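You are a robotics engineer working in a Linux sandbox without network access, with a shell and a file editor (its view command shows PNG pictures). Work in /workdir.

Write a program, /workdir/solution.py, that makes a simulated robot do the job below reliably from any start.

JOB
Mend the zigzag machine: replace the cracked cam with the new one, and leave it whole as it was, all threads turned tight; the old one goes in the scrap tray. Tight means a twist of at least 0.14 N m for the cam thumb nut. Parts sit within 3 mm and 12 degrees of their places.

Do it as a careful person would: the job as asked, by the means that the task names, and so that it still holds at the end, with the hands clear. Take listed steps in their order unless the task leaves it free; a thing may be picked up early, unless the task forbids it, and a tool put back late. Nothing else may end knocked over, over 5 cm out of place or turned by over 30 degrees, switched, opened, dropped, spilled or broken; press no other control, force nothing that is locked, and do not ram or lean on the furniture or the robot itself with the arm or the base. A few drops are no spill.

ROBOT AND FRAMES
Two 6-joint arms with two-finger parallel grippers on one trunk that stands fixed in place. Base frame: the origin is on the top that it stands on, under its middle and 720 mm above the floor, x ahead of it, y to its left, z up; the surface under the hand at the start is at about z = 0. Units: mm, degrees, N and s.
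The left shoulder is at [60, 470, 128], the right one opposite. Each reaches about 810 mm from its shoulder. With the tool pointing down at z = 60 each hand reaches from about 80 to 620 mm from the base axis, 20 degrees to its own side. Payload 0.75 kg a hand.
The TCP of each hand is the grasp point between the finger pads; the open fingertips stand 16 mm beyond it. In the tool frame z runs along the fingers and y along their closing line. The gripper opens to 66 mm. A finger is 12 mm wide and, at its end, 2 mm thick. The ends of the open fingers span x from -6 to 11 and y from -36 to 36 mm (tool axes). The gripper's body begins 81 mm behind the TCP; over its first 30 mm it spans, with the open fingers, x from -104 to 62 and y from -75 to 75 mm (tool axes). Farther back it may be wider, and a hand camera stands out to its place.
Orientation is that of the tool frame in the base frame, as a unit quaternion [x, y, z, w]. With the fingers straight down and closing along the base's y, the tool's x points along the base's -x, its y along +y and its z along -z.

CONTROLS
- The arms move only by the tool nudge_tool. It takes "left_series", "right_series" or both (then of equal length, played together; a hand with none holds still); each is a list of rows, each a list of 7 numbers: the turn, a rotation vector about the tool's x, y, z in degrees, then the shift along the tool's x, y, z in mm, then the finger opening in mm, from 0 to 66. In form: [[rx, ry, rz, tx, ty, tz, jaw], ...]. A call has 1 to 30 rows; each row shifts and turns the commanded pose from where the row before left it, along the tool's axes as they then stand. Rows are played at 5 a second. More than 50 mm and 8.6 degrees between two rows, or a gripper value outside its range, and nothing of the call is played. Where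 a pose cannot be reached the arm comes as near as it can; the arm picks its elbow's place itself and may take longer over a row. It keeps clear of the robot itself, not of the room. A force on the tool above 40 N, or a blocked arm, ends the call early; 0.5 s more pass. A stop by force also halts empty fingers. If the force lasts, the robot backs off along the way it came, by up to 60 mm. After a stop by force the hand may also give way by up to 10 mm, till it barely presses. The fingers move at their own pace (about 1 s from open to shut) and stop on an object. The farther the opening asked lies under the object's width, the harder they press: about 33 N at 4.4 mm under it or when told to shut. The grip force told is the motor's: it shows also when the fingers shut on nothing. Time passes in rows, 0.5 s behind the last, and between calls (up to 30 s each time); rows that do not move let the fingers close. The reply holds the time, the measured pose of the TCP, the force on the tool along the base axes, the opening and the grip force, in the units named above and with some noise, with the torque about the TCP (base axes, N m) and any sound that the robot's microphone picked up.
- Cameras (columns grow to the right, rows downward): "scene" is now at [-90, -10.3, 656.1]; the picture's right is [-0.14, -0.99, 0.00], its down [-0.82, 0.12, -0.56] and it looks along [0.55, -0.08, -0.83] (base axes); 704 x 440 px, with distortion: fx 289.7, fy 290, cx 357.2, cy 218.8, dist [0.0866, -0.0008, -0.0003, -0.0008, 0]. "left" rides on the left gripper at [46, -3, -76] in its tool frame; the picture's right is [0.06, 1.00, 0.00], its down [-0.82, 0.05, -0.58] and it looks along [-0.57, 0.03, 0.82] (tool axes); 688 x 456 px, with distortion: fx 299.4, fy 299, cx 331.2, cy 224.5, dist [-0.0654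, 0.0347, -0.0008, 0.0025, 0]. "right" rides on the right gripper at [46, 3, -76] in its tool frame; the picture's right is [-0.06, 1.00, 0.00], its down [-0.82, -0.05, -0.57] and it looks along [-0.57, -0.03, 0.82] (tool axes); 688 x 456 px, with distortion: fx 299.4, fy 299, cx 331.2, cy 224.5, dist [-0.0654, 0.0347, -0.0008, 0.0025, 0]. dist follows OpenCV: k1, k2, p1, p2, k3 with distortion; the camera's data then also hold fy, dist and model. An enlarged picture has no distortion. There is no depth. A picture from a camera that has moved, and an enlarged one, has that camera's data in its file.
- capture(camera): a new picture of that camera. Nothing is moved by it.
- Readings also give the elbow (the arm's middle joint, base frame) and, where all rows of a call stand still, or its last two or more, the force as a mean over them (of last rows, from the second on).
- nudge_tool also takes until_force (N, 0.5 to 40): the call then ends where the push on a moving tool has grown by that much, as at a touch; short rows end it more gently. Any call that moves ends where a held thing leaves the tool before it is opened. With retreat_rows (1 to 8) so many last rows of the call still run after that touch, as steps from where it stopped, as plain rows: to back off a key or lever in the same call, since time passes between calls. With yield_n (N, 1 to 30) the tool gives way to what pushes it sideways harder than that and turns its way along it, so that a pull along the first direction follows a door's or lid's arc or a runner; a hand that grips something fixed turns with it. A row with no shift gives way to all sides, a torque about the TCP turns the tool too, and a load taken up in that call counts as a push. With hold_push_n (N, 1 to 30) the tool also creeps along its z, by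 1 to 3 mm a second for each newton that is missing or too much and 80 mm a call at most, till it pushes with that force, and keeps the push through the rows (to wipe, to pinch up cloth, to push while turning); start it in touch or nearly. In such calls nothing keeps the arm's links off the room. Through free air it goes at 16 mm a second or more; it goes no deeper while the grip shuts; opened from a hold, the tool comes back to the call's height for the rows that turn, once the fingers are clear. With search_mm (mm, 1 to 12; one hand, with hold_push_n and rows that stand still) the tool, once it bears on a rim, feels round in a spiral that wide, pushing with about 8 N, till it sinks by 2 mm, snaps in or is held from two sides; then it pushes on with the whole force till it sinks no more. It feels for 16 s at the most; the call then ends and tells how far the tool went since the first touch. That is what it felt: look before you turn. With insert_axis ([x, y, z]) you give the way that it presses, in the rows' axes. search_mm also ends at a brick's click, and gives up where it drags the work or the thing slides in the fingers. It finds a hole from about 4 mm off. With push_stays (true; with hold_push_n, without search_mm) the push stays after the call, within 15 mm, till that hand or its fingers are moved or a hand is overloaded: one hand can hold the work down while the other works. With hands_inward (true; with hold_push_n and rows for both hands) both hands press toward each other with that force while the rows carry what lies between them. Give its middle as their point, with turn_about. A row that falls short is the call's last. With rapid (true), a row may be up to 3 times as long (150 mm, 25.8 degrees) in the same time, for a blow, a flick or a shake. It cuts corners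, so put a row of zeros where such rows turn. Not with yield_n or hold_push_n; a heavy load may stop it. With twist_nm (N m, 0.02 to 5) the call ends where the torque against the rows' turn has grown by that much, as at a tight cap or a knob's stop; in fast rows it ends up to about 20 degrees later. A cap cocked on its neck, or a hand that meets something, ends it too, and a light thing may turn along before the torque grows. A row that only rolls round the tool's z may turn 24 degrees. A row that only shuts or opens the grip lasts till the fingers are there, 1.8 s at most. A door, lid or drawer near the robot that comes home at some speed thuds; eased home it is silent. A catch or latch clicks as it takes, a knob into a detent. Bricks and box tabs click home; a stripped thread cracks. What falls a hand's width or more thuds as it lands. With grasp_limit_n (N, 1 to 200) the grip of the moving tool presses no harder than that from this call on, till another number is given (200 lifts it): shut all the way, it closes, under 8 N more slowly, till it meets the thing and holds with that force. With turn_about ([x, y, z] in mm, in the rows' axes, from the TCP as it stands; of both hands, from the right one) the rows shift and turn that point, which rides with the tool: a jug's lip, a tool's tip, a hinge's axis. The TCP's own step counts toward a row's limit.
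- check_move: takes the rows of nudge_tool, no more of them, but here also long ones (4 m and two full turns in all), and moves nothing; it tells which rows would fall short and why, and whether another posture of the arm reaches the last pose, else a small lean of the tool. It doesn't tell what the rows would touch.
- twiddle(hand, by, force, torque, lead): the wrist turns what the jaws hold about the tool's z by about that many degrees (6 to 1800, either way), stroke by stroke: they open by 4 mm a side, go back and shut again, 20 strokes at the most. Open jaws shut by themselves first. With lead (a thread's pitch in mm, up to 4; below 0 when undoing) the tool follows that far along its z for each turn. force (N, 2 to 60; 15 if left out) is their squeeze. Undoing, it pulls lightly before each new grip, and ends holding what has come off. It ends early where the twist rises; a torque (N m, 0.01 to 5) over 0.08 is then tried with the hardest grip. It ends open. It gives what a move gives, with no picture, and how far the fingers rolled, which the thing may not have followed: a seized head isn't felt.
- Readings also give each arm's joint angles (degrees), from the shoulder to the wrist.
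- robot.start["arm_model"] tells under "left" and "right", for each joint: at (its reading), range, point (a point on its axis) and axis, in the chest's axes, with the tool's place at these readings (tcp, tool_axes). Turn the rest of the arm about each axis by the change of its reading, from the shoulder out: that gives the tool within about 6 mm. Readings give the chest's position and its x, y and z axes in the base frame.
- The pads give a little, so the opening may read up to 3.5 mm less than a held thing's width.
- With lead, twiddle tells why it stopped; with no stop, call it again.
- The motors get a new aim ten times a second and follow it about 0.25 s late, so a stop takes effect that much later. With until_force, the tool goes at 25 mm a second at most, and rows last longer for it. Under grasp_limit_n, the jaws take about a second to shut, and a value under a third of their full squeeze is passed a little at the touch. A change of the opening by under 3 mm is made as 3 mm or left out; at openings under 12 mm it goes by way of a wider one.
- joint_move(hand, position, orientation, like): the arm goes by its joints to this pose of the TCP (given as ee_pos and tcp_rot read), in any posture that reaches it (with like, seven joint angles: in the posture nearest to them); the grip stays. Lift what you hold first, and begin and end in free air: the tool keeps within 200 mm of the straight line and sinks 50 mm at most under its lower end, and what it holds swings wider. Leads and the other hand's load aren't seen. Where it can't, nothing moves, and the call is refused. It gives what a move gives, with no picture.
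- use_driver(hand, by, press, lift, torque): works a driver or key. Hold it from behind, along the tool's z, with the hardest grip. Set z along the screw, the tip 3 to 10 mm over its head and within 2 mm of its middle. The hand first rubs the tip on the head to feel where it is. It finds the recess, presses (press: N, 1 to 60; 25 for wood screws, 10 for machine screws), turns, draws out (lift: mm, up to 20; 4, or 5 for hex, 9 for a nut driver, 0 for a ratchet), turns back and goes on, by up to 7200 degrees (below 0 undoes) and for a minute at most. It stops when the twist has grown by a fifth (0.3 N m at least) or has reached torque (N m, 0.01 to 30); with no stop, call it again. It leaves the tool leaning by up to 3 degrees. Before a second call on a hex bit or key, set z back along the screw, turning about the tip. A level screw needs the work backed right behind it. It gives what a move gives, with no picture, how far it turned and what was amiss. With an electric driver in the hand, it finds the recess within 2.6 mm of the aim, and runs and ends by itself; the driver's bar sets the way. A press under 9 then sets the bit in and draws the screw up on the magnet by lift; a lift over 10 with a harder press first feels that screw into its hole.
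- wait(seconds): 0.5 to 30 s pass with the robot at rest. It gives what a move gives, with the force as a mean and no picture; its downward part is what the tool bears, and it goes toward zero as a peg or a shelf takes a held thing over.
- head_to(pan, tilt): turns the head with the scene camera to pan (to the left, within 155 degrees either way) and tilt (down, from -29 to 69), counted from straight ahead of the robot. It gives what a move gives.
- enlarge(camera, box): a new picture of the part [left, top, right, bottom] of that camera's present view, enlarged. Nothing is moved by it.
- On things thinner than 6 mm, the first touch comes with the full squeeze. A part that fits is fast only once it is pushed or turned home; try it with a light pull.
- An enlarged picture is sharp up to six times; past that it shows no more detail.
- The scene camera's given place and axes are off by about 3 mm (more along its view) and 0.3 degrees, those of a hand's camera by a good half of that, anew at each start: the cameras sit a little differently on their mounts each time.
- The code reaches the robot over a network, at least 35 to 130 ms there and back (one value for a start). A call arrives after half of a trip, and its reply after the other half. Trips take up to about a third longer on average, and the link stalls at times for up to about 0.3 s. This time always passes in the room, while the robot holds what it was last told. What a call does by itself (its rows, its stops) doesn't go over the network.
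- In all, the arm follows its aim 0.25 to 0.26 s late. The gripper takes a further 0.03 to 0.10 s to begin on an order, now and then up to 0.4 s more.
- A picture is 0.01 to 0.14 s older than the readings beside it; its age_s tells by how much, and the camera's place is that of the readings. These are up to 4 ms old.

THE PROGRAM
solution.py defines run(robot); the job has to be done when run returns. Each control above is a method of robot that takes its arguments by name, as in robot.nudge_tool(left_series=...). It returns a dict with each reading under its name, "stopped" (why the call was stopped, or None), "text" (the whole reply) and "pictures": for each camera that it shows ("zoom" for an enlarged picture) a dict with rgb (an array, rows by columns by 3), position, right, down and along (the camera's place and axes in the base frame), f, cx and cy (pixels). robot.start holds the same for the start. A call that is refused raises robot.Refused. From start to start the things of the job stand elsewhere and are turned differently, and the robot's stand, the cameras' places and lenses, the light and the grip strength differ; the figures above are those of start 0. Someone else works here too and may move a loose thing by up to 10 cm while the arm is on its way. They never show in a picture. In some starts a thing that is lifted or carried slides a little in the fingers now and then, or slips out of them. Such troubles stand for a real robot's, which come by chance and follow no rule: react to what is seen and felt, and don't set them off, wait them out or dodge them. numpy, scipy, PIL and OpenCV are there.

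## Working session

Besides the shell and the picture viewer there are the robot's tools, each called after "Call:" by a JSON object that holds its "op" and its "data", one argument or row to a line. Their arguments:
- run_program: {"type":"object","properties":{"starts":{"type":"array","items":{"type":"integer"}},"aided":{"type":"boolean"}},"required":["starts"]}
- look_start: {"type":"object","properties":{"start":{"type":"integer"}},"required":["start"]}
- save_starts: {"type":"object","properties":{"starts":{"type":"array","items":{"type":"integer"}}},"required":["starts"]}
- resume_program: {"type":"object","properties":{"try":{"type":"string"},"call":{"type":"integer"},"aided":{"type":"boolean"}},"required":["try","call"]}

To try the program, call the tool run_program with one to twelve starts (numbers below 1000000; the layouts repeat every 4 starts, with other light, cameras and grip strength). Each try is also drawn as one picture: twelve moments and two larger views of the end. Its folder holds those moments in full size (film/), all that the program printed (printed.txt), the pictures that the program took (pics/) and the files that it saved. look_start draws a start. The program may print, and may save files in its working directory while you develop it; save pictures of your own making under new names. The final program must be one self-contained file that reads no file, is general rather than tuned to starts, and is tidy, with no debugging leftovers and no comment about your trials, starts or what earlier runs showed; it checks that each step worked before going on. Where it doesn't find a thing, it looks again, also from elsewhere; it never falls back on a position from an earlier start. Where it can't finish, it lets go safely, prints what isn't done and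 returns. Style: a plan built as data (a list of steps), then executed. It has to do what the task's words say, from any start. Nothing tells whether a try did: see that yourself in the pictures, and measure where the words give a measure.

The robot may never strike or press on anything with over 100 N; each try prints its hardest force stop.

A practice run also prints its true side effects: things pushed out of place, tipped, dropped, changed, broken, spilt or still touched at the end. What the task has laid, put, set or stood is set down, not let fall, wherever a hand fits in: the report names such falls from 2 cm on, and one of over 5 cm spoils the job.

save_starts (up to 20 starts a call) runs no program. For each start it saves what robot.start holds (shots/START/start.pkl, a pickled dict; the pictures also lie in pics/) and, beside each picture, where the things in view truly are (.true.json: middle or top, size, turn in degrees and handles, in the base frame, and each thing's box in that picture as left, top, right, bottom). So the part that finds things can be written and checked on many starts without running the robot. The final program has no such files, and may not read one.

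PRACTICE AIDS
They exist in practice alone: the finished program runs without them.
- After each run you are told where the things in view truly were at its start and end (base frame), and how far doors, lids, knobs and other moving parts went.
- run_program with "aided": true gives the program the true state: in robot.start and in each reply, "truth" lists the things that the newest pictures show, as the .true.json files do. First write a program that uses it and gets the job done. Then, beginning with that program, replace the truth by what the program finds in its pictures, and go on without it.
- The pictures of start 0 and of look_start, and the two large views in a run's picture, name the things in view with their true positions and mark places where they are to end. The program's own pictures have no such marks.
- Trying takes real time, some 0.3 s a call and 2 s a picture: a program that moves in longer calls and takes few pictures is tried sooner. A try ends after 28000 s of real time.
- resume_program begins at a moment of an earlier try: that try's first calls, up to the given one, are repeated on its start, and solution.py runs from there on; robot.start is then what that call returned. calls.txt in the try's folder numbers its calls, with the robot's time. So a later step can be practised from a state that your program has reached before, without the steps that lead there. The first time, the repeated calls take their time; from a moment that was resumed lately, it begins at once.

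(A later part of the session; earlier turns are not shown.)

```bash
cd /workdir; cat src/i_job.py
```

```text
# ---------------------------------------------------------------------------- the job

TIGHT = 0.14     # N m
STROKE = 135.0   # how far the wrist rolls to either side while it turns the nut
ATTEMPTS = 5
DITHER = [(0, 0), (0, 0), (0, 0), (.7, 0), (-.7, 0), (0, .7), (0, -.7), (1, 1), (-1, -1), (1, -1), (-1, 1)]


class Job:
    """The steps of the plan. Each begins by looking where its thing is, so that it can be tried again."""

    def __init__(self, robot):
        self.bench = Bench(robot)
        self.hands = Hands(self.bench)

    # ------------------------------------------------------------------------ where things are

    def seated(self, thing):
        offset, turn = gap(self.bench.machine.pose() @ SEATS[thing.name], thing.pose())
        return offset < 2.3 and (turn < 9 or thing is self.bench.nut)

    def in_tray(self, thing):
        return (abs(transform(inverse(self.bench.tray.pose()), thing.pose()[:3, 3])) < (35, 45, 10)).all()

    def on_machine(self, thing):
        """Whether the head camera shows a lost thing on its seat, or caught over it."""
        bench, seat = self.bench, SEATS[thing.name]
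        for height in (seat[2, 3], {bench.cover: DECK_TOP, bench.nut: THREAD_START}.get(thing, SPINDLE_TOP)):
            thing.put(bench.machine, shifted(seat, z=height - seat[2, 3]), UNSURE)
            if bench.see(bench.head, thing):
                return True
        thing.carrier, thing.anchor = None, None
        return False

    def find(self, thing):
        if not (self.bench.spot(thing) or self.bench.scan(thing) or self.hands.peer(thing)):
            raise Trouble(f"the {thing.name} is nowhere to be seen")

    def take_stock(self, thing):
        """With the hands out of the way, looks where this thing and the loose ones are, and where the table is bare."""
        bench = self.bench
        for arm in bench.arms:
            self.hands.rest(arm)
        if bench.cover.carrier is not bench.machine:
            bench.see(bench.head, bench.machine)
        for other in bench.known():
            if other.carrier is None and other not in (thing, bench.machine) and not bench.still_there(other):
                bench.spot(other)
        if not bench.still_there(thing) and not self.on_machine(thing):
            self.find(thing)
        bench.table = TableMap(bench, bench.head.picture())

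    # ------------------------------------------------------------------------ picking and mounting

    def arms_in_order(self):
        """The arm on the side away from the tray comes first: there is more room to leave things."""
        bench = self.bench
        tray = bench.tray.top() if bench.tray.anchor is not None else bench.tray.last_seen
        return sorted(bench.arms, key=lambda arm: -np.linalg.norm(arm.shoulder - tray))

    def pick(self, arm, thing, grip):
        self.hands.reach_for(arm, thing, grip)
        if thing is self.bench.nut and thing.carrier is self.bench.machine:
            self.undo_nut(arm, grip)
        else:
            self.hands.take_over(arm, thing)
        self.hands.lift(thing)

    def move_aside(self, thing):
        threaded = thing is self.bench.nut and thing.carrier is self.bench.machine
        arm, grip, target = self.hands.choose_aside(thing, self.arms_in_order(), (0,) if threaded else None)
        self.pick(arm, thing, grip)
        self.hands.leave(thing, target)

    def fetch(self, thing, targets, leans=None):
        """Picks a thing up in a grip that suits one of the targets, which is returned."""
        choice = self.hands.choose(thing, targets, leans=leans)
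        if not choice:
            self.move_aside(thing)
            raise Trouble(f"the {thing.name} had to be moved to a handier place first")
        arm, grip, target = choice
        self.pick(arm, thing, grip)
        return target

    def line_up(self, thing, place, within):
        """Brings a held thing to a place given in the machine's axes, by eye."""
        bench, hands, arm = self.bench, self.hands, thing.carrier
        hands.check_hold(thing)
        if thing is bench.cover:
            bench.see(bench.head, thing)
        else:
            bench.see(arm.camera, bench.machine)
        goal = hands.holding(thing, bench.machine.pose() @ place)
        arm.glide(goal, step=5)
        arm.settle(goal, within)

    def mount(self, thing, place, rims):
        """Lowers a held thing onto a place in the machine's axes, past rims given as (x to keep, height)."""
        hands, machine, arm = self.hands, self.bench.machine, thing.carrier
        within = (.6, 2, .5 if thing is self.bench.cover else 1.2)

        def at(x, y, z):
            return shifted(place, x, y, z - place[2, 3])

        clear = STUD_TOP + (27 if thing is self.bench.cover else 15)
        hands.travel(arm, arm.raised(hands.holding(thing, machine.pose() @ at(0, 0, clear)), 0))
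        self.line_up(thing, at(0, 0, clear - 6), (2, 3, 1.5))
        self.line_up(thing, at(rims[0][0], 0, rims[0][1] + 8), (1.5, 3, 1.2))
        for x, rim in rims:
            for dx, dy in DITHER:
                self.line_up(thing, at(x + dx, dy, rim + 3.5), within)
                if hands.press(thing, machine.pose() @ at(x + dx, dy, rim), 8) < max(place[2, 3] - rim + 2, -4):
                    break
            else:
                raise Trouble(f"the {thing.name} does not go on")
        for depth in (5, 10):
            hands.press(thing, machine.pose() @ place, depth)
            hands.check_hold(thing)
            if thing.pose()[2, 3] < (machine.pose() @ place)[2, 3] + 2:
                return
        raise Trouble(f"the {thing.name} does not go all the way down")

    def confirm_seat(self, thing):
        bench = self.bench
        for arm in bench.arms:
            self.hands.rest(arm)
        if not (bench.still_there(thing) and self.seated(thing)):
            raise Trouble(f"the {thing.name} does not sit in its place")
        thing.put(bench.machine, SEATS[thing.name], ON_SPINDLE)

    # ------------------------------------------------------------------------ the nut

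    def encircle_nut(self, arm, wrist):
        """Rolls the open hand to a wrist angle and brings its fingers round the nut anew."""
        nut = self.bench.nut
        arm.set_jaw(nut.grip.opening)
        arm.roll(wrist - arm.wrist())
        arm.settle(upright(*nut.pose()[:3, 3] + (0, 0, 1.5)) @ grip_pose(nut.grip, yaw_of(arm.pose() @ DOWN), 0), (1.5, 2.3, 2.5), 6)

    def stroke(self, arm, way, **limits):
        """Turns the nut by one roll of the wrist (way 1 does it up) and looks how high it then stands."""
        nut = self.bench.nut
        self.encircle_nut(arm, -way * STROKE)
        self.hands.grasp(arm, nut)
        start = arm.wrist()
        stopped = arm.roll(way * 2 * STROKE, **limits)
        nut.anchor = shifted(nut.anchor, z=PITCH * (start - arm.wrist()) / 360)
        self.bench.belief.loosen(nut.name, (0, 0, .5, 0, 0, 0))
        self.bench.see(arm.camera, nut)
        return stopped

    def comes_along(self, arm):
        """Whether the hand can rise under a light pull; if not, it goes back."""
        before = arm.pose()
        arm.glide(shifted(before, z=7), step=3)
        if arm.pose()[2, 3] > before[2, 3] + 3:
            return True
        arm.glide(before)
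        return False

    def undo_nut(self, arm, grip):
        nut = self.bench.nut
        for _ in range(20):
            stopped = self.stroke(arm, -1)
            in_hand = pose((inverse(arm.pose()) @ nut.pose())[:3, 3], inverse(grip)[:3, :3])
            if not stopped and self.hands.grips(arm, nut) and nut.local()[2, 3] > THREAD_START - 2 and self.comes_along(arm):
                nut.put(arm, in_hand, IN_HAND)
                return self.hands.check_hold(nut)
        raise Trouble("the nut does not come off")

    def start_thread(self, nut):
        """Sets the nut on its stud and turns it till it holds against a pull; gives the arm that did so."""
        machine = self.bench.machine
        target = self.fetch(nut, [machine.pose() @ upright(0, 0, THREAD_START, yaw) for yaw in range(0, 360, 15)], (0,))
        arm, place = nut.carrier, inverse(machine.pose()) @ target
        self.mount(nut, place, [(0, STUD_TOP)])
        nut.put(machine, place, ON_SPINDLE)
        arm.roll(min(120, STROKE - arm.wrist()))
        in_hand = inverse(arm.pose()) @ nut.pose()
        if self.hands.grips(arm, nut) and self.comes_along(arm):
            nut.put(arm, in_hand, IN_HAND)
            raise Trouble("the nut did not catch its thread")
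        return arm

    def tighten(self, arm):
        """Twists the nut till the pads creep; gives that twist, less the wrist's own friction."""
        def creep(count):
            twists = []
            for _ in range(count):
                arm.roll(2)
                twists.append(arm.twist())
            return twists

        self.encircle_nut(arm, -10)
        friction = np.mean(creep(8)[1:])
        self.encircle_nut(arm, arm.wrist())
        self.hands.grasp(arm, self.bench.nut)
        return np.mean(creep(10)[4:]) - friction

    # ------------------------------------------------------------------------ steps

    def survey(self, cover):
        bench, machine = self.bench, self.bench.machine
        for arm in bench.arms:
            bench.calibrate_hand_camera(arm)
            arm.find_command()
        for y in (0, 250, -250):
            bench.head.turn_to(np.array([260, y, 100.]))
            if machine.anchor is not None or bench.search(bench.head, cover, (100, y - 250), (500, y + 250), SEATS["cover"][2, 3]):
                break
        else:
            raise Trouble("the machine is nowhere to be seen")
        machine.put(None, cover.pose() @ inverse(SEATS["cover"]), (3, 3, .4, .1, .1, 1))
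        cover.put(machine, SEATS["cover"], (.6, .6, .3, .1, .1, .2))
        for name in ("cracked cam", "scallop cam", "nut"):
            bench.things[name].put(machine, SEATS[name], ON_SPINDLE)
        bench.face_machine()
        bench.see(bench.head, cover)
        self.find(bench.things["new cam"])
        self.find(bench.tray)

    def take_off(self, thing):
        self.take_stock(thing)
        if thing.pose()[2, 3] > DECK_TOP - 30:
            self.move_aside(thing)

    def scrap(self, cam):
        bench, hands, tray = self.bench, self.hands, self.bench.tray
        if tray.anchor is None:
            self.find(tray)
        self.take_stock(cam)
        if tray.anchor is None:
            raise Trouble("the tray is out of sight")
        if self.in_tray(cam):
            return
        target = self.fetch(cam, [tray.pose() @ upright(0, 0, TRAY_FLOOR, yaw) for yaw in range(0, 360, 20)])
        arm = cam.carrier
        hands.travel(arm, hands.holding(cam, shifted(target, z=110)))
        self.bench.belief.loosen(tray.name, (2, 2, 0, 0, 0, 2))
        if not bench.see(arm.camera, tray):
            raise Trouble("the tray is not where it was")
        target[:2, 3] = tray.top()[:2]
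        arm.glide(hands.holding(cam, shifted(target, z=30)))
        hands.set_down(cam, target)
        hands.rest(arm)
        if not (bench.still_there(tray) and bench.still_there(cam) and self.in_tray(cam)):
            raise Trouble("the cracked cam does not show in the tray")

    def put_on(self, thing):
        machine, seat = self.bench.machine, SEATS[thing.name]
        self.take_stock(thing)
        if not self.seated(thing):
            rims = [(0, DECK_TOP)] if thing is self.bench.cover else [(-.8, STUD_TOP), (0, SPINDLE_TOP)]
            self.fetch(thing, [machine.pose() @ shifted(seat, z=rims[0][1] - seat[2, 3])])
            self.mount(thing, seat, rims)
            self.hands.let_go(thing, machine, UNSURE)
        self.confirm_seat(thing)

    def screw_on(self, nut):
        hands = self.hands
        self.take_stock(nut)
        if nut.carrier is self.bench.machine:
            arm, grip, _ = hands.choose_aside(nut, self.arms_in_order(), (0,))
            hands.reach_for(arm, nut, grip)
        else:
            arm = self.start_thread(nut)
        for _ in range(14):
            stopped = self.stroke(arm, 1, twist_nm=.15)
            if stopped or nut.local()[2, 3] < SEATS["nut"][2, 3] + .1:
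                twist = self.tighten(arm)
                if twist > TIGHT + .02:
                    break
        else:
            raise Trouble("the nut does not get tight")
        print(f"the nut holds a twist of {twist:.2f} N m")
        arm.set_jaw(nut.grip.opening)
        self.confirm_seat(nut)

    # ------------------------------------------------------------------------ when a step fails

    def free_hand(self, arm):
        """Leaves what the hand holds in a safe place and draws the hand back."""
        hands, load = self.hands, self.hands.load(arm)
        if load and arm.opening() < 5:
            load.lose()
        elif load:
            try:
                hands.lift(load)
            except Trouble:
                hands.let_go(load, self.bench.machine if load.pose()[2, 3] > DECK_TOP - 30 else None, UNSURE)
            else:
                hands.leave(load, hands.choose_aside(load, [arm])[2])
        elif arm.jaw == 0 and arm.opening() > 5:
            arm.set_jaw(min(66, arm.opening() + 14))
        hands.rest(arm)

    def free_hands(self):
        for arm in self.bench.arms:
            for _ in range(3):
                try:
                    self.free_hand(arm)
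                    break
                except Trouble as trouble:
                    print(f"while freeing the {arm.side} hand: {trouble}")

    def carry_out(self, step):
        for _ in range(ATTEMPTS):
            try:
                step.action(self, self.bench.things[step.thing])
                return True
            except Trouble as trouble:
                print(f"{step.text}: {trouble}")
                self.free_hands()
        return False


Step = namedtuple("Step", "action thing text")
PLAN = [
    Step(Job.survey, "cover", "find the machine, the new cam and the tray"),
    Step(Job.take_off, "cover", "take the cover off"),
    Step(Job.take_off, "nut", "undo the thumb nut"),
    Step(Job.take_off, "scallop cam", "take the scallop cam off"),
    Step(Job.scrap, "cracked cam", "lay the cracked cam in the scrap tray"),
    Step(Job.put_on, "new cam", "fit the new cam"),
    Step(Job.put_on, "scallop cam", "put the scallop cam back"),
    Step(Job.screw_on, "nut", "screw the thumb nut on tight"),
    Step(Job.put_on, "cover", "put the cover back"),
    Step(Job.scrap, "cracked cam", "see that the cracked cam still lies in the tray"),
]


def run(robot):
    job = Job(robot)
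    for number, step in enumerate(PLAN):
        if not job.carry_out(step):
            print("Not done: " + "; ".join(rest.text for rest in PLAN[number:]) + ".")
            return
    print("Done: the new cam is in, the machine is whole and the cracked cam lies in the tray.")
```

```bash
cd /workdir; ls runs; ls runs/022_start4 | head -30; cut -c1-260 runs/022_start4/log.txt | sed -n 1,140p
```

```text
002_start1
003_start2
004_start0
005_start0
006_start0
006_start1
006_start2
007_start2
008_start0
009_start0
010_start0
011_start0
012_start1
013_start1
014_start0
015_start3
016_start3
017_start3
018_start3
019_start3
020_start3
021_start3
022_start4
022_start5
calls.pkl
calls.txt
film
film.png
fits.pkl
log.txt
map01.png
map02.png
map03.png
map04.png
map05.png
map06.png
map07.png
map08.png
map09.png
map10.png
pics
printed.txt
snaps.pkl
solution.py
[  0] === SNAP 0 call 0
[  0] === STEP 0 find the machine, the new cam and the tray t 0.0 cpu 0
[  8]   see#0 cover by scene: ok  sup 0.98 n 112 sh [0.98 1.  ] step [-5.4 -2.5 -0.2 -0.1 -0.1  0.4] m2 0.5 -> [200.2  55.2 190. ] yaw 0.4 tilt 0.1 TRUE [195.0, 57.0, 230.0] yaw 0.0 tilt 0 z [190.0, 270.0]
[ 11]   see#1 cover by scene: ok  sup 0.94 n 108 sh [0.93 1.  ] step [ 0.4  1.   0.4  0.  -0.1 -0. ] m2 0.5 -> [200.1  55.8 190.1] yaw 0.3 tilt 0.1 TRUE [195.0, 57.0, 230.0] yaw 0.0 tilt 0 z [190.0, 270.0]
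[ 13]   see#3 new cam by scene: ok  sup 0.93 n 57 sh [0.89 1.   1.  ] step [-0.1 -0.   0.2  0.  -0.   1.2] m2 0.1 -> [169.2 317.    0. ] yaw 25.2 tilt 0.0 TRUE [165.0, 320.0, 8.0] yaw 25.0 tilt 0 z [0.0, 16.0]
[ 15]   see#4 tray by scene: ok  sup 1.00 n 44 sh [1.] step [-0.4  1.7  0.6 -0.1 -0.1  6.2] m2 1.0 -> [ 151.6 -263.7    0.1] yaw 0.2 tilt 0.1 TRUE [145.0, -260.0, 13.0] yaw 0.0 tilt 0 z [0.0, 25.0]
[ 15] === SNAP 1 call 15
[ 15] === STEP 1 take the cover off t 8.4 cpu 12
[ 16]   see#5 new cam by scene: ok  sup 0.93 n 57 sh [0.89 1.   1.  ] step [-0.1 -0.   0.1  0.  -0.  -0. ] m2 0.0 -> [169.2 317.1   0.1] yaw 25.2 tilt 0.0 TRUE [165.0, 320.0, 8.0] yaw 25.0 tilt 0 z [0.0, 16.0]
[ 17]   see#6 tray by scene: ok  sup 1.00 n 44 sh [1.] step [-0.1  0.   0.2 -0.  -0.  -0. ] m2 0.1 -> [ 151.5 -263.7    0.1] yaw 0.1 tilt 0.1 TRUE [145.0, -260.0, 13.0] yaw 0.0 tilt 0 z [0.0, 25.0]
[ 18]   see#7 cover by scene: ok  sup 0.92 n 106 sh [0.91 1.  ] step [ 0.1  0.  -0.1  0.  -0.  -0. ] m2 0.1 -> [200.1  55.8 189.9] yaw 0.3 tilt 0.1 TRUE [195.0, 57.0, 230.0] yaw 0.0 tilt 0 z [190.0, 270.0]
[ 19] choose cover ('left', 'az', -90, 'lean', 10, array([508., 448.,   0.,  30.,   0.])) cpu 0.0
[ 20]   l glide t=22 tips [202.1  56.2 317.4] miss [2.1 3.6 2.5] [-0.2 -0.2  0.3] q [ 69  13  52   3 105 -19] F [-3.2, 11.5, -9.9] jaw 44.0/0.0
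[ 21]   l trim t=24 tips [200.9  53.3 314.8] miss [ 0.9  0.7 -0.1] [-0.3  0.2  0.1] q [ 70  14  52   4 105 -19] F [-0.9, 4.6, -2.2] jaw 44.0/0.1
[ 22]   see#8 cover by left: ok  sup 0.93 n 64 sh [1.   0.65] step [12.9  2.3 -8.2  2.7 -5.1 -0.3] m2 7.1 -> [199.8  55.3 190. ] yaw 0.2 tilt 0.1 TRUE [195.0, 57.0, 230.0] yaw 0.0 tilt 0 z [190.0, 270.0]
[ 23]   l glide t=27 tips [201.3  52.5 282.1] miss [ 1.6  0.4 -0.4] [-0.1  0.2  0. ] q [ 73  12  62  -3  97 -19] F [5.1, -12.4, 6.0] jaw 44.0/0.0
[ 24]   l trim t=28 tips [200.1  52.2 282.3] miss [ 0.4  0.1 -0.2] [-0.2  0.1 -0. ] q [ 73  12  62  -3  97 -19] F [1.5, -0.3, -1.8] jaw 44.0/0.0
[ 25]   see#9 cover by left: ok  sup 0.78 n 48 sh [0.81 0.69] step [ 0.1  0.  -0.3  0.2 -0.2  0. ] m2 0.7 -> [199.7  55.3 189.9] yaw 0.3 tilt 0.1 TRUE [195.0, 57.0, 230.0] yaw 0.0 tilt 0 z [190.0, 270.0]
[ 26]   l glide t=30 tips [201.7  52.9 254.8] miss [ 2.   0.8 -0.7] [-0.   0.1  0.5] q [ 73  11  70  -3  91 -19] F [4.4, -12.1, 5.6] jaw 44.0/0.2
[ 27]   l trim t=31 tips [200.6  52.4 255.2] miss [ 0.9  0.3 -0.3] [-0.1  0.1  0.1] q [ 73  11  69  -3  91 -20] F [0.6, 0.0, -3.6] jaw 44.0/0.0
[ 28]   see#10 cover by left: ok  sup 0.98 n 59 sh [1.   0.92] step [ 0.2 -0.1  0.1  0.  -0.1  0.1] m2 0.3 -> [199.7  55.4 189.9] yaw 0.3 tilt 0.1 TRUE [195.0, 57.0, 230.0] yaw 0.0 tilt 0 z [190.0, 270.0]
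[ 29]   l set_jaw t=33 tips [199.8  52.5 255.2] [0] {} -> 13.6 T [-0.07, -0.11, 0.07] q [ 73  11  69  -3  91 -19] F [0.6, 1.4, -0.2] jaw 13.6/33.3
[ 30]   see#11 cover by left: ok  sup 0.94 n 32 sh [1.   0.82] step [ 0.5 -0.2  0.1  0.  -0.2  0. ] m2 0.2 -> [199.9  55.6 189.9] yaw 0.2 tilt 0.3 TRUE [195.0, 58.0, 230.0] yaw 0.0 tilt 0 z [190.0, 270.0]
[ 31]   l glide t=36 tips [199.3  54.  327. ] miss [-0.4  1.1 -1.2] [ 0.3 -0.1 -0. ] q [ 73  17  46  -3 109 -18] F [-3.4, 13.3, -14.1] jaw 13.6/33.2
[ 33]   l glide t=45 tips [507.5 448.7  88.5] miss [-1.8  2.9 -1.7] [0.2 0.1 0.1] q [  1  18  91   3  67 -65] F [0.5, -0.7, 1.1] jaw 13.6/33.3
[ 34]   l trim t=46 tips [508.8 446.1  88.9] miss [-0.5  0.3 -1.3] [-0.4 -0.4 -0.2] q [  2  18  91   4  67 -65] F [-3.1, -0.5, -4.2] jaw 13.6/33.2
[ 35]   see#12 cover by left: ok  sup 0.93 n 32 sh [1.   0.78] step [-0.1  0.1  0.   0.   0.2  0.2] m2 0.0 -> [507.8 448.   23.6] yaw 30.0 tilt 0.4 TRUE [507.0, 445.0, 58.0] yaw 29.0 tilt 1 z [17.0, 100.0]
[ 36]   l glide t=48 tips [508.9 447.7  71.5] miss [-0.3  2.1  0.3] [-0.  -0.2  0.3] q [  2  19  93   4  64 -65] F [1.6, 1.0, 2.3] jaw 13.6/33.2
[ 37]   l glide t=50 tips [511.6 447.5  70.3] miss [ 2.4  1.9 10.1] [ 0.  -1.1  0.3] q [  2  19  94   4  63 -65] F [-0.1, 2.0, 16.3] jaw 13.6/33.3
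[ 37] PRESS cover to 0.0 depth 5 -> 5.1 TRUE [510.0, 447.0, 40.0] yaw 29.0 tilt 0 z [0.0, 80.0]
[ 38]   l glide t=51 tips [511.6 447.4  70.6] miss [-0.  -0.1  0.3] [-0.  0. -0.] q [  2  19  94   4  63 -65] F [-3.9, 0.2, -2.3] jaw 13.6/32.6
[ 39]   l set_jaw t=53 tips [511.6 447.4  70.7] [44] {} -> 43.4 T [0.06, -0.1, 0.06] q [  2  19  94   4  63 -65] F [-3.5, -1.0, -1.5] jaw 43.4/0.1
[ 40]   l glide t=55 tips [511.4 446.2 109.7] miss [-0.1 -1.1 -0.4] [-0.1  0.4 -0.1] q [  2  17  89   3  70 -64] F [1.0, -0.3, -5.3] jaw 43.4/0.0
[ 41]   see#13 cover by left: ok  sup 0.91 n 54 sh [1.   0.65] step [-0.4  0.2  5.8 -0.3 -0.8 -0.2] m2 2.8 -> [509.2 449.7   0.1] yaw 30.1 tilt 0.0 TRUE [510.0, 447.0, 40.0] yaw 29.0 tilt 0 z [0.0, 80.0]
[ 41] === SNAP 2 call 41
[ 41] === STEP 2 undo the thumb nut t 54.6 cpu 14
[ 42]   l glide t=60 tips [299.2 470.7 311.4] miss [-0.7 -0.6  4. ] [-0.1 -0.9 -0.7] q [  3 -19  91  -6 109  -1] F [4.5, -0.5, 5.0] jaw 43.4/0.0
[ 44]   see#14 machine by scene: ok  sup 0.98 n 94 sh [0.95 1.   1.  ] step [-0.1 -0.4  0.   0.1  0.1 -0.1] m2 1.2 -> [200.4   2.3  -0. ] yaw 0.2 tilt 0.1 
[ 45]   see#15 cover by scene: ok  sup 0.91 n 103 sh [0.91 0.88] step [ 2.2 -5.9 -1.1 -0.   0.1 -0.4] m2 4.9 -> [511.9 447.2  -0.1] yaw 30.0 tilt 0.0 TRUE [510.0, 447.0, 40.0] yaw 29.0 tilt 0 z [0.0, 80.0]
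[ 46]   see#16 new cam by scene: ok  sup 0.95 n 58 sh [0.92 1.   1.  ] step [-0.1 -0.   0.1  0.  -0.   0. ] m2 0.0 -> [167.6 317.    0.1] yaw 25.4 tilt 0.1 TRUE [165.0, 320.0, 8.0] yaw 25.0 tilt 0 z [0.0, 16.0]
[ 47]   see#17 tray by scene: ok  sup 1.00 n 44 sh [1.] step [ 0. -0. -0.  0. -0.  0.] m2 0.0 -> [ 151.9 -264.1    0. ] yaw 0.4 tilt 0.1 TRUE [145.0, -260.0, 13.0] yaw 0.0 tilt 0 z [0.0, 25.0]
[ 48]   see#18 nut by scene: ok  sup 0.91 n 40 sh [0.89 0.94] step [-0.  -0.1  0.  -0.  -0.1 -0. ] m2 0.0 -> [199.5   2.3 233.1] yaw 0.4 tilt 0.1 TRUE [195.0, 5.0, 239.0] yaw 0.0 tilt 0 z [233.0, 245.0]
[ 49] choose nut ('left', 'az', -75, 'lean', 0, array([364., 384.,   0.,  60.,   0.])) cpu 0.1
[ 50]   l glide t=69 tips [201.3   1.7 297.4] miss [0.9 2.5 7.3] [-0.8  0.   0.3] q [ 76  34  22  -6 117  -1] F [0.7, -1.6, 3.9] jaw 33.5/0.0
[ 51]   l trim t=70 tips [200.   -0.9 289.1] miss [-0.4 -0.1 -1. ] [ 0.   0.8 -0.1] q [ 76  35  23  -6 117  -1] F [-3.2, 13.6, -8.1] jaw 33.5/0.0
[ 52]   see#19 machine by left: ok  sup 0.94 n 55 sh [0.91 0.   1.  ] step [-0.2  0.8 -4.3  0.4  0.2  0.1] m2 1.2 -> [199.9   2.5   0.1] yaw 0.4 tilt 0.1 
[ 53]   see#20 nut by left: ok  sup 0.98 n 43 sh [0.96 1.  ] step [-0.  -0.2 -0.4  0.1 -0.1 -0. ] m2 0.4 -> [199.6   2.2 233. ] yaw 0.4 tilt 0.1 TRUE [195.0, 5.0, 239.0] yaw 0.0 tilt 0 z [233.0, 245.0]
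[ 54]   l glide t=73 tips [201.8   0.8 258.2] miss [1.4 1.7 1.2] [ 0.  -0.1  0.3] q [ 76  37  25  -7 118  -1] F [1.7, -1.5, 3.5] jaw 33.5/0.0
[ 55]   l trim t=74 tips [200.7  -1.7 256. ] miss [ 0.3 -0.8 -1. ] [-0.1  0.3 -0. ] q [ 76  38  25  -6 118  -1] F [2.2, -4.3, 3.7] jaw 33.5/0.1
[ 56]   see#21 machine by left: ok  sup 0.91 n 52 sh [0.87 0.75 1.  ] step [ 0.2  0.1 -0.6  0.   0.  -0.1] m2 0.5 -> [199.9   2.6   0.1] yaw 0.4 tilt 0.1 
[ 57]   see#22 nut by left: ok  sup 0.93 n 41 sh [0.89 1.  ] step [ 0.2  0.1 -0.  -0.   0.1  0. ] m2 0.2 -> [199.5   2.3 233. ] yaw 0.4 tilt 0.1 TRUE [195.0, 5.0, 239.0] yaw 0.0 tilt 0 z [233.0, 245.0]
[ 58]   l glide t=76 tips [201.3  -1.8 231.5] miss [ 0.9 -1.  -3.9] [0.3 0.1 0.4] q [ 76  33  38  -7 109  -1] F [5.8, -19.7, 8.1] jaw 33.5/0.1
[ 59]   l trim t=78 tips [201.1  -0.8 232.5] miss [ 0.7 -0.  -3. ] [0.4 0.2 0.3] q [ 76  33  38  -6 110  -1] F [2.1, -6.1, -1.2] jaw 33.5/0.0
[ 60]   l trim t=79 tips [200.7  -0.5 234.3] miss [ 0.3  0.3 -1.1] [0.4 0.2 0.2] q [ 76  33  38  -6 110  -1] F [0.0, 1.0, -5.6] jaw 33.5/0.2
[ 61]   see#23 machine by left: ok  sup 0.79 n 41 sh [0.61 1.   1.  ] step [-0.9  0.  -0.   0.   0.1 -0. ] m2 0.3 -> [199.9   2.6   0.1] yaw 0.4 tilt 0.1 
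[ 62]   see#24 nut by left: ok  sup 0.95 n 42 sh [0.93 1.  ] step [ 0.   0.1  0.  -0.   0.   0. ] m2 0.1 -> [199.5   2.3 233. ] yaw 0.4 tilt 0.1 TRUE [195.0, 5.0, 239.0] yaw 0.0 tilt 0 z [233.0, 245.0]
[ 63]   l set_jaw t=80 tips [201.2  -0.6 234.7] [34] {} -> 33.5 T [-0.1, -0.06, 0.12] q [ 76  33  38  -7 110  -1] F [1.1, 0.7, -5.1] jaw 33.5/0.1
[ 64]   l roll t=82 tips [200.9  -1.  235.8] [134.] {} -> None T [0.12, -0.06, 0.15] q [  76   33   38   -6  110 -135] F [3.0, -9.5, 1.8] jaw 33.5/0.0
[ 65]   l trim t=84 tips [197.8   3.1 236.3] miss [ 1.1 -0.7 -0.8] [ 1.2  0.6 -0.2] q [  76   33   38   -6  111 -135] F [1.8, -4.8, -3.1] jaw 33.5/0.0
[ 66]   l set_jaw t=85 tips [197.3   3.1 236.5] [0] {} -> 20.5 T [0.13, 0.06, -0.09] q [  76   33   38   -6  111 -135] F [3.3, -6.8, -1.0] jaw 20.5/33.2
[ 67]   l roll t=88 tips [200.1   3.8 236.8] [-270.] {} -> None T [-0.18, -0.15, -0.07] q [ 76  33  37  -6 112 135] F [0.5, 7.1, -6.0] jaw 20.5/32.9
[ 68]   see#25 nut by left: ok  sup 0.97 n 34 sh [0.95 1.  ] step [-0.3 -0.1 -1.6  0.2  0.1 -0. ] m2 0.1 -> [199.5   2.3 233.7] yaw 0.4 tilt 0.1 TRUE [195.0, 5.0, 240.0] yaw -89.0 tilt 0 z [234.0, 246.0]
[ 69]   l set_jaw t=90 tips [197.8   3.3 238.5] [34] {} -> 33.5 T [-0.04, -0.08, -0.03] q [ 76  33  37  -6 111 135] F [2.1, -2.8, -2.2] jaw 33.5/0.1
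[ 70]   l roll t=93 tips [196.7   3.3 239.3] [270.] {} -> None T [-0.12, 0.06, 0.08] q [  76   33   37   -6  112 -134] F [0.6, 3.4, -4.2] jaw 33.5/0.1
[ 71]   l set_jaw t=94 tips [196.7   3.3 239.4] [0] {} -> 20.5 T [0.16, -0.04, 0.12] q [  76   33   37   -6  112 -134] F [2.2, -3.1, -0.9] jaw 20.5/33.3
[ 72]   l roll t=98 tips [200.6   4.4 239.9] [-270.] {} -> None T [-0.03, 0.02, -0.14] q [ 76  33  37  -6 112 135] F [5.6, -11.0, 4.6] jaw 20.5/32.9
[ 73]   see#26 nut by left: ok  sup 0.89 n 31 sh [0.84 0.94] step [-0.2  0.  -1.7  0.3  0.1 -0. ] m2 0.1 -> [199.5   2.3 234.5] yaw 0.4 tilt 0.1 TRUE [195.0, 5.0, 240.0] yaw 181.0 tilt 0 z [234.0, 246.0]
[ 74]   l set_jaw t=99 tips [198.5   2.2 241.2] [34] {} -> 33.5 T [0.11, -0.03, -0.06] q [ 76  33  37  -6 111 135] F [5.1, -18.0, 7.9] jaw 33.5/0.1
[ 75]   l roll t=103 tips [197.3   2.9 243.2] [270.] {} -> None T [0.07, 0.11, 0.09] q [  76   33   37   -6  112 -134] F [3.4, -11.7, 5.2] jaw 33.5/0.0
[ 76]   l trim t=104 tips [197.4   3.2 238.5] miss [ 0.7 -0.7 -0. ] [ 0.9  0.5 -0.3] q [  76   33   38   -6  111 -134] F [1.4, -5.7, 5.2] jaw 33.5/0.1
[ 77]   l set_jaw t=105 tips [196.4   3.5 238.4] [0] {} -> 20.5 T [-0.4, 0.06, -0.07] q [  76   33   37   -6  112 -134] F [-4.3, 15.9, -3.1] jaw 20.5/33.2
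[ 78]   l roll t=109 tips [201.1   5.1 238.3] [-270.] {} -> None T [-0.13, 0.0, -0.16] q [ 76  33  37  -6 112 135] F [1.0, -0.9, 5.5] jaw 20.5/32.9
[ 79]   see#27 nut by left: ok  sup 0.89 n 31 sh [1.   0.75] step [-0.2  0.1 -1.3  0.2  0.1 -0. ] m2 0.1 -> [199.5   2.4 235.2] yaw 0.4 tilt 0.1 TRUE [195.0, 5.0, 241.0] yaw 92.0 tilt 0 z [235.0, 247.0]
[ 80]   l set_jaw t=110 tips [199.1   4.8 239.8] [34] {} -> 33.5 T [-0.09, -0.03, -0.02] q [ 76  33  37  -6 112 135] F [-1.2, 11.3, -5.2] jaw 33.5/0.0
[ 81]   l roll t=114 tips [198.8   4.8 239.2] [270.] {} -> None T [0.07, 0.08, 0.11] q [  76   33   36   -6  112 -135] F [-0.5, 5.4, -1.4] jaw 33.5/0.1
[ 82]   l trim t=115 tips [197.1   3.5 240.9] miss [ 0.5 -0.3  1.8] [ 1.   0.8 -0.2] q [  76   33   36   -6  112 -135] F [0.7, 2.4, -4.1] jaw 33.5/0.0
[ 83]   l set_jaw t=116 tips [197.4   3.  241. ] [0] {} -> 20.5 T [0.03, -0.01, 0.11] q [  76   33   36   -6  112 -134] F [0.9, -1.4, 0.3] jaw 20.5/33.0
[ 84]   l roll t=120 tips [200.4   3.8 241.5] [-270.] {} -> None T [-0.06, -0.11, -0.12] q [ 76  33  36  -6 112 135] F [1.5, 0.9, -0.5] jaw 20.5/32.7
[ 85]   see#28 nut by left: ok  sup 0.91 n 32 sh [0.95 0.88] step [-0.   0.1 -0.9  0.2  0.1  0. ] m2 0.0 -> [199.5   2.4 235.9] yaw 0.4 tilt 0.1 TRUE [195.0, 5.0, 242.0] yaw 2.0 tilt 0 z [236.0, 248.0]
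[ 86]   l set_jaw t=121 tips [197.5   3.2 242.9] [34] {} -> 33.5 T [-0.08, -0.04, -0.1] q [ 76  33  36  -6 113 135] F [-1.3, 7.1, -5.8] jaw 33.5/0.1
[ 87]   l roll t=125 tips [197.4   1.7 241.7] [270.] {} -> None T [0.02, 0.07, 0.11] q [  76   33   36   -6  112 -135] F [4.3, -13.6, 6.4] jaw 33.5/0.1
[ 88]   l trim t=126 tips [197.5   6.2 241. ] miss [0.9 2.3 1.1] [ 1.8  0.5 -0.2] q [  76   33   36   -6  113 -135] F [-2.5, 12.3, -7.2] jaw 33.5/0.0
[ 89]   l trim t=127 tips [198.4   3.4 241.3] miss [ 1.7 -0.4  1.4] [1.  0.2 0.1] q [  76   33   36   -6  112 -135] F [1.5, -4.4, 2.2] jaw 33.5/0.0
[ 90]   l trim t=128 tips [196.8   3.4 240.2] miss [ 0.1 -0.5  0.3] [ 1.2  0.8 -0.2] q [  76   33   36   -6  112 -135] F [0.0, 0.0, -0.9] jaw 33.5/0.0
[ 91]   l set_jaw t=130 tips [196.4   3.5 240.2] [0] {} -> 20.5 T [-0.03, 0.03, 0.1] q [  76   33   36   -6  112 -135] F [0.5, 1.7, 0.5] jaw 20.5/33.1
[ 92]   l roll t=133 tips [201.1   5.  240.5] [-270.] {} -> None T [-0.07, -0.1, -0.11] q [ 76  34  36  -6 113 135] F [3.9, -7.7, 5.3] jaw 20.5/33.0
[ 93]   see#29 nut by left: ok  sup 0.91 n 32 sh [0.95 0.88] step [-0.1 -0.  -0.5  0.1  0.1 -0. ] m2 0.0 -> [199.5   2.4 236.6] yaw 0.4 tilt 0.1 TRUE [195.0, 5.0, 243.0] yaw -88.0 tilt 0 z [237.0, 249.0]
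[ 94]   l set_jaw t=134 tips [196.6   3.3 239.4] [34] {} -> 33.5 T [0.11, -0.03, -0.1] q [ 76  34  36  -6 112 135] F [4.3, -13.2, 7.3] jaw 33.5/0.1
[ 95]   l roll t=138 tips [196.1   3.5 238.7] [270.] {} -> None T [-0.13, 0.01, 0.07] q [  76   34   36   -6  112 -134] F [0.5, -1.2, -1.4] jaw 33.5/0.0
[ 96]   l set_jaw t=139 tips [195.4   4.2 239.2] [0] {} -> 20.5 T [0.18, 0.1, 0.12] q [  77   33   36   -6  113 -134] F [2.0, -6.6, 2.8] jaw 20.5/33.4
[ 97]   l roll t=142 tips [201.5   5.9 239.6] [-270.] {} -> None T [-0.1, -0.14, -0.09] q [ 76  33  36  -6 112 135] F [1.8, 1.3, 0.1] jaw 20.5/32.8
[ 98]   see#30 nut by left: ok  sup 0.91 n 32 sh [0.95 0.88] step [-0.1  0.1 -0.6  0.1  0.1 -0. ] m2 0.0 -> [199.5   2.3 237.4] yaw 0.4 tilt 0.1 TRUE [195.0, 5.0, 243.0] yaw 183.0 tilt 0 z [237.0, 249.0]
[ 99]   l glide t=144 tips [201.6   5.8 240.4] miss [-0.1 -0.2 -6.6] [ 0.7  0.2 -0.1] q [ 76  34  35  -6 114 135] F [-4.7, 20.1, -18.6] jaw 20.5/33.0
[100]   l glide t=146 tips [201.3   5.9 240.4] miss [-0.3 -0.1  0.3] [0.1 0.1 0. ] q [ 76  33  37  -6 112 135] F [4.7, -17.4, 9.8] jaw 20.5/33.0
[101]   l set_jaw t=147 tips [201.5   5.8 240.4] [34] {} -> 33.5 T [0.09, -0.02, -0.01] q [ 76  33  37  -6 112 135] F [1.1, -6.3, 2.1] jaw 33.5/0.0
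[102]   l roll t=151 tips [201.7   5.2 240.3] [270.] {} -> None T [0.06, 0.01, 0.14] q [  76   33   37   -6  112 -134] F [2.4, -11.0, 4.7] jaw 33.5/0.1
[103]   l trim t=152 tips [197.4   2.1 244. ] miss [ 0.8 -1.7  2.5] [ 0.2  1.  -0. ] q [  76   33   36   -5  112 -134] F [3.3, -9.2, 2.0] jaw 33.5/0.1
[104]   l trim t=153 tips [198.1   3.8 243.5] miss [1.4 0.  2.1] [0.7 0.6 0.1] q [  76   33   36   -6  112 -134] F [2.1, -5.3, 4.5] jaw 33.5/0.0
[105]   l set_jaw t=154 tips [196.3   3.4 243.6] [0] {} -> 20.5 T [-0.28, 0.0, 0.03] q [  76   33   36   -6  113 -134] F [-3.1, 12.6, -2.1] jaw 20.5/33.0
[106]   l roll t=158 tips [200.9   5.  244.1] [-270.] {} -> None T [-0.17, -0.13, -0.08] q [ 76  33  35  -6 113 135] F [-0.9, 10.8, -0.1] jaw 20.5/32.9
[107]   see#31 nut by left: ok  sup 0.86 n 30 sh [0.79 0.94] step [-0.1  0.3 -0.5  0.1  0.1  0. ] m2 0.0 -> [199.5   2.3 238.1] yaw 0.4 tilt 0.1 TRUE [195.0, 5.0, 244.0] yaw 90.0 tilt 0 z [238.0, 250.0]
[108]   l glide t=160 tips [200.9   4.8 244.6] miss [-0.2 -0.3 -6.7] [ 0.9  0.3 -0.1] q [ 76  35  33  -6 115 135] F [-5.4, 20.2, -12.4] jaw 20.5/33.0
[109]   l glide t=161 tips [200.7   4.8 244.4] miss [-0.4 -0.2  0.1] [-0.1  0.   0.1] q [ 76  33  36  -6 112 136] F [5.9, -19.1, 9.0] jaw 20.5/33.0
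[110]   l set_jaw t=162 tips [200.9   4.5 243.5] [34] {} -> 34.4 T [0.09, -0.02, 0.0] q [ 76  33  36  -6 112 135] F [4.6, -17.2, 8.4] jaw 34.4/0.0
[111]   l roll t=165 tips [200.2   5.8 241.8] [270.] {} -> None T [-0.12, 0.04, 0.06] q [  76   33   37   -6  112 -134] F [-0.3, 0.4, -3.7] jaw 34.4/0.0
[112]   l trim t=167 tips [197.6   2.1 242.4] miss [ 1.  -1.7  0.2] [0.2 0.7 0.2] q [  76   33   37   -6  112 -134] F [6.5, -19.1, 8.2] jaw 34.4/0.0
[113]   l trim t=168 tips [196.4   5.3 242.2] miss [-0.2  1.5  0.1] [1.1 0.6 0. ] q [  76   33   37   -6  112 -134] F [-0.4, 3.0, -4.9] jaw 34.4/0.0
[114]   l set_jaw t=169 tips [195.    4.  242.3] [0] {} -> 20.5 T [-0.19, -0.05, 0.08] q [  76   33   37   -6  112 -134] F [-1.5, 8.9, -3.1] jaw 20.5/33.3
[115]   l roll t=172 tips [201.7   6.2 242.9] [-270.] {} -> None T [0.12, -0.02, -0.14] q [ 76  33  36  -6 113 135] F [5.8, -14.6, 9.0] jaw 20.5/33.0
[116]   see#32 nut by left: ok  sup 0.91 n 32 sh [0.89 0.94] step [-0.2  0.1 -0.5  0.1  0.1 -0. ] m2 0.0 -> [199.5   2.3 238.9] yaw 0.4 tilt 0.1 TRUE [195.0, 5.0, 245.0] yaw 0.0 tilt 0 z [239.0, 251.0]
[117]   l glide t=174 tips [201.9   6.1 243.6] miss [ 0.2 -0.2 -6.6] [1.  0.2 0. ] q [ 76  35  33  -6 115 136] F [-5.3, 20.4, -10.8] jaw 20.5/33.0
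[118]   l glide t=175 tips [201.7   5.8 243.4] miss [ 0.  -0.5  0.2] [-0. -0.  0.] q [ 76  33  36  -6 112 136] F [5.3, -17.5, 9.8] jaw 20.5/33.2
[119]   l set_jaw t=177 tips [201.8   5.1 243.1] [34] {} -> 34.4 T [0.12, -0.06, -0.02] q [ 76  33  36  -6 112 135] F [3.3, -15.3, 6.9] jaw 34.4/0.1
[120]   l roll t=180 tips [201.7   5.7 241. ] [270.] {} -> None T [-0.12, 0.0, 0.04] q [  76   33   37   -6  112 -134] F [2.5, -9.9, 2.3] jaw 34.4/0.0
[121]   l trim t=181 tips [195.8   1.5 244.7] miss [-0.9 -2.3  1.8] [-0.1  0.8 -0.3] q [  76   33   36   -5  112 -134] F [0.7, -4.6, -1.0] jaw 34.4/0.1
[122]   l trim t=182 tips [196.3   4.5 241.9] miss [-0.3  0.7 -1. ] [ 0.9  0.8 -0. ] q [  76   33   37   -6  112 -134] F [3.6, -10.0, 6.5] jaw 34.4/0.1
[123]   l set_jaw t=184 tips [194.5   4.8 241.9] [0] {} -> 20.5 T [-0.02, -0.01, 0.02] q [  77   33   37   -6  112 -134] F [-1.1, 3.6, 0.2] jaw 20.5/33.1
[124]   l roll t=187 tips [201.5   6.3 241.8] [-270.] {} -> None T [0.14, -0.03, -0.09] q [ 76  33  37  -7 112 136] F [4.7, -15.5, 11.4] jaw 20.5/33.0
[125]   see#33 nut by left: ok  sup 0.89 n 31 sh [0.84 0.94] step [-0.4 -0.6 -0.5 -0.   0.1 -0.1] m2 0.1 -> [199.5   2.3 239.7] yaw 0.4 tilt 0.1 TRUE [195.0, 5.0, 245.0] yaw 264.0 tilt 2 z [239.0, 252.0]
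[126]   l glide t=189 tips [201.9   7.9 251.8] miss [0.  1.  2.3] [-0.  -0.1 -0. ] q [ 76  34  33  -7 115 136] F [-4.5, 16.1, -8.7] jaw 20.5/33.1
[127]   see#34 nut by left: ok  sup 0.94 n 33 sh [0.89 1.  ] step [ 0.3 -0.2 -0.1  0.2 -0.3  0. ] m2 0.1 -> [199.3   3.7 248.8] yaw 138.2 tilt 1.1 TRUE [195.0, 6.0, 254.0] yaw 264.0 tilt 2 z [248.0, 261.0]
[128]   l roll t=191 tips [201.9   7.1 251.4] [136.] {} -> None T [0.12, -0.03, 0.15] q [ 76  34  32  -7 115   0] F [-0.6, 2.4, -0.8] jaw 20.5/32.9
[130]   l glide t=199 tips [368.7 382.8  30.3] miss [-0.1  0.3  2.5] [-0.  -0.5 -0.1] q [ 18   4 123  -6  53   0] F [0.7, 0.6, 2.6] jaw 20.5/32.7
[131]   see#35 nut by left: ok  sup 1.00 n 35 sh [1. 1.] step [-0.   0.1  0.1  0.4  0.   0. ] m2 0.0 -> [364.1 384.5  27.5] yaw 59.9 tilt 0.2 TRUE [360.0, 385.0, 30.0] yaw 185.0 tilt 0 z [24.0, 37.0]
[132]   l glide t=201 tips [368.6 382.9  11.5] miss [-0.2  0.5  2.8] [ 0.2 -0.4  0. ] q [ 19   6 125  -6  49   0] F [1.2, -1.0, 2.7] jaw 20.5/33.2
[133]   l glide t=203 tips [369.  382.6   5.9] miss [0.1 0.1 8.2] [ 0.  -0.6 -0.1] q [ 18   7 126  -6  48   0] F [-2.1, 0.7, 17.5] jaw 20.5/33.0
[133] PRESS nut to 0.0 depth 5 -> 3.1 TRUE [359.0, 385.0, 6.0] yaw 185.0 tilt 0 z [0.0, 12.0]
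[134]   l glide t=204 tips [369.2 382.3   7.1] miss [ 0.3 -0.3  1.2] [-0.2 -0.4  0.1] q [ 18   6 126  -6  47   0] F [7.7, -2.8, -3.9] jaw 20.5/33.0
[135]   l set_jaw t=205 tips [368.6 382.8   7.3] [34] {} -> 33.5 T [-0.09, -0.07, 0.15] q [ 18   6 126  -6  48   0] F [3.4, -0.7, -3.4] jaw 33.5/0.1
[136]   l glide t=207 tips [367.4 383.   43.6] miss [-1.2  0.2  3.5] [ 0.1 -0.3 -0.1] q [ 19   1 123  -6  55   0] F [-0.6, 0.8, -5.1] jaw 33.5/0.2
[137]   see#36 nut by left: ok  sup 1.00 n 44 sh [1. 1.] step [-0.2 -0.3  2.9 -0.5 -0.1  0. ] m2 1.2 -> [362.5 384.4   0.1] yaw 59.9 tilt 0.0 TRUE [360.0, 384.0, 6.0] yaw 185.0 tilt 0 z [0.0, 12.0]
[137] === SNAP 3 call 137
[137] === STEP 3 take the scallop cam off t 207.2 cpu 19
[138]   l glide t=212 tips [296.2 469.5 310.7] miss [-3.7 -1.8  3.3] [ 0.3 -0.7 -0.4] q [  3 -20  91  -6 109   0] F [1.9, -1.2, 0.4] jaw 33.5/0.2
[140]   see#37 machine by scene: ok  sup 0.98 n 94 sh [0.95 1.   1.  ] step [-0.1 -0.   0.   0.   0.1 -0. ] m2 0.4 -> [199.9   2.6   0. ] yaw 0.4 tilt 0.1 
[141]   see#38 cover by scene: ok  sup 0.91 n 103 sh [0.91 0.88] step [ 0.3 -0.  -0.3 -0.   0.  -0. ] m2 0.4 -> [512.2 447.4  -0.1] yaw 30.1 tilt 0.0 TRUE [510.0, 447.0, 40.0] yaw 29.0 tilt 0 z [0.0, 80.0]
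[142]   see#39 nut by scene: ok  sup 0.95 n 42 sh [0.93 1.  ] step [-1.3 -0.6 -0.1  0.   0.  -0. ] m2 0.4 -> [362.4 383.2   0. ] yaw 59.9 tilt 0.0 TRUE [360.0, 384.0, 6.0] yaw 185.0 tilt 0 z [0.0, 12.0]
[143]   see#40 new cam by scene: ok  sup 0.93 n 57 sh [0.89 1.   1.  ] step [-0.  -0.   0.1  0.  -0.  -0. ] m2 0.0 -> [167.7 317.1   0.2] yaw 25.4 tilt 0.1 TRUE [165.0, 320.0, 8.0] yaw 25.0 tilt 0 z [0.0, 16.0]
[144]   see#41 tray by scene: ok  sup 1.00 n 44 sh [1.] step [-0. -0. -0.  0. -0.  0.] m2 0.0 -> [ 152.1 -263.9    0. ] yaw 0.4 tilt 0.1 TRUE [145.0, -260.0, 13.0] yaw 0.0 tilt 0 z [0.0, 25.0]
[145]   see#42 scallop cam by scene: ok  sup 1.00 n 42 sh [1. 0. 1.] step [-0.3 -0.1  0.4 -0.  -0.2 -0.2] m2 0.6 -> [199.3   2.4 217.4] yaw 0.2 tilt 0.3 TRUE [195.0, 5.0, 225.0] yaw 0.0 tilt 0 z [217.0, 233.0]
```

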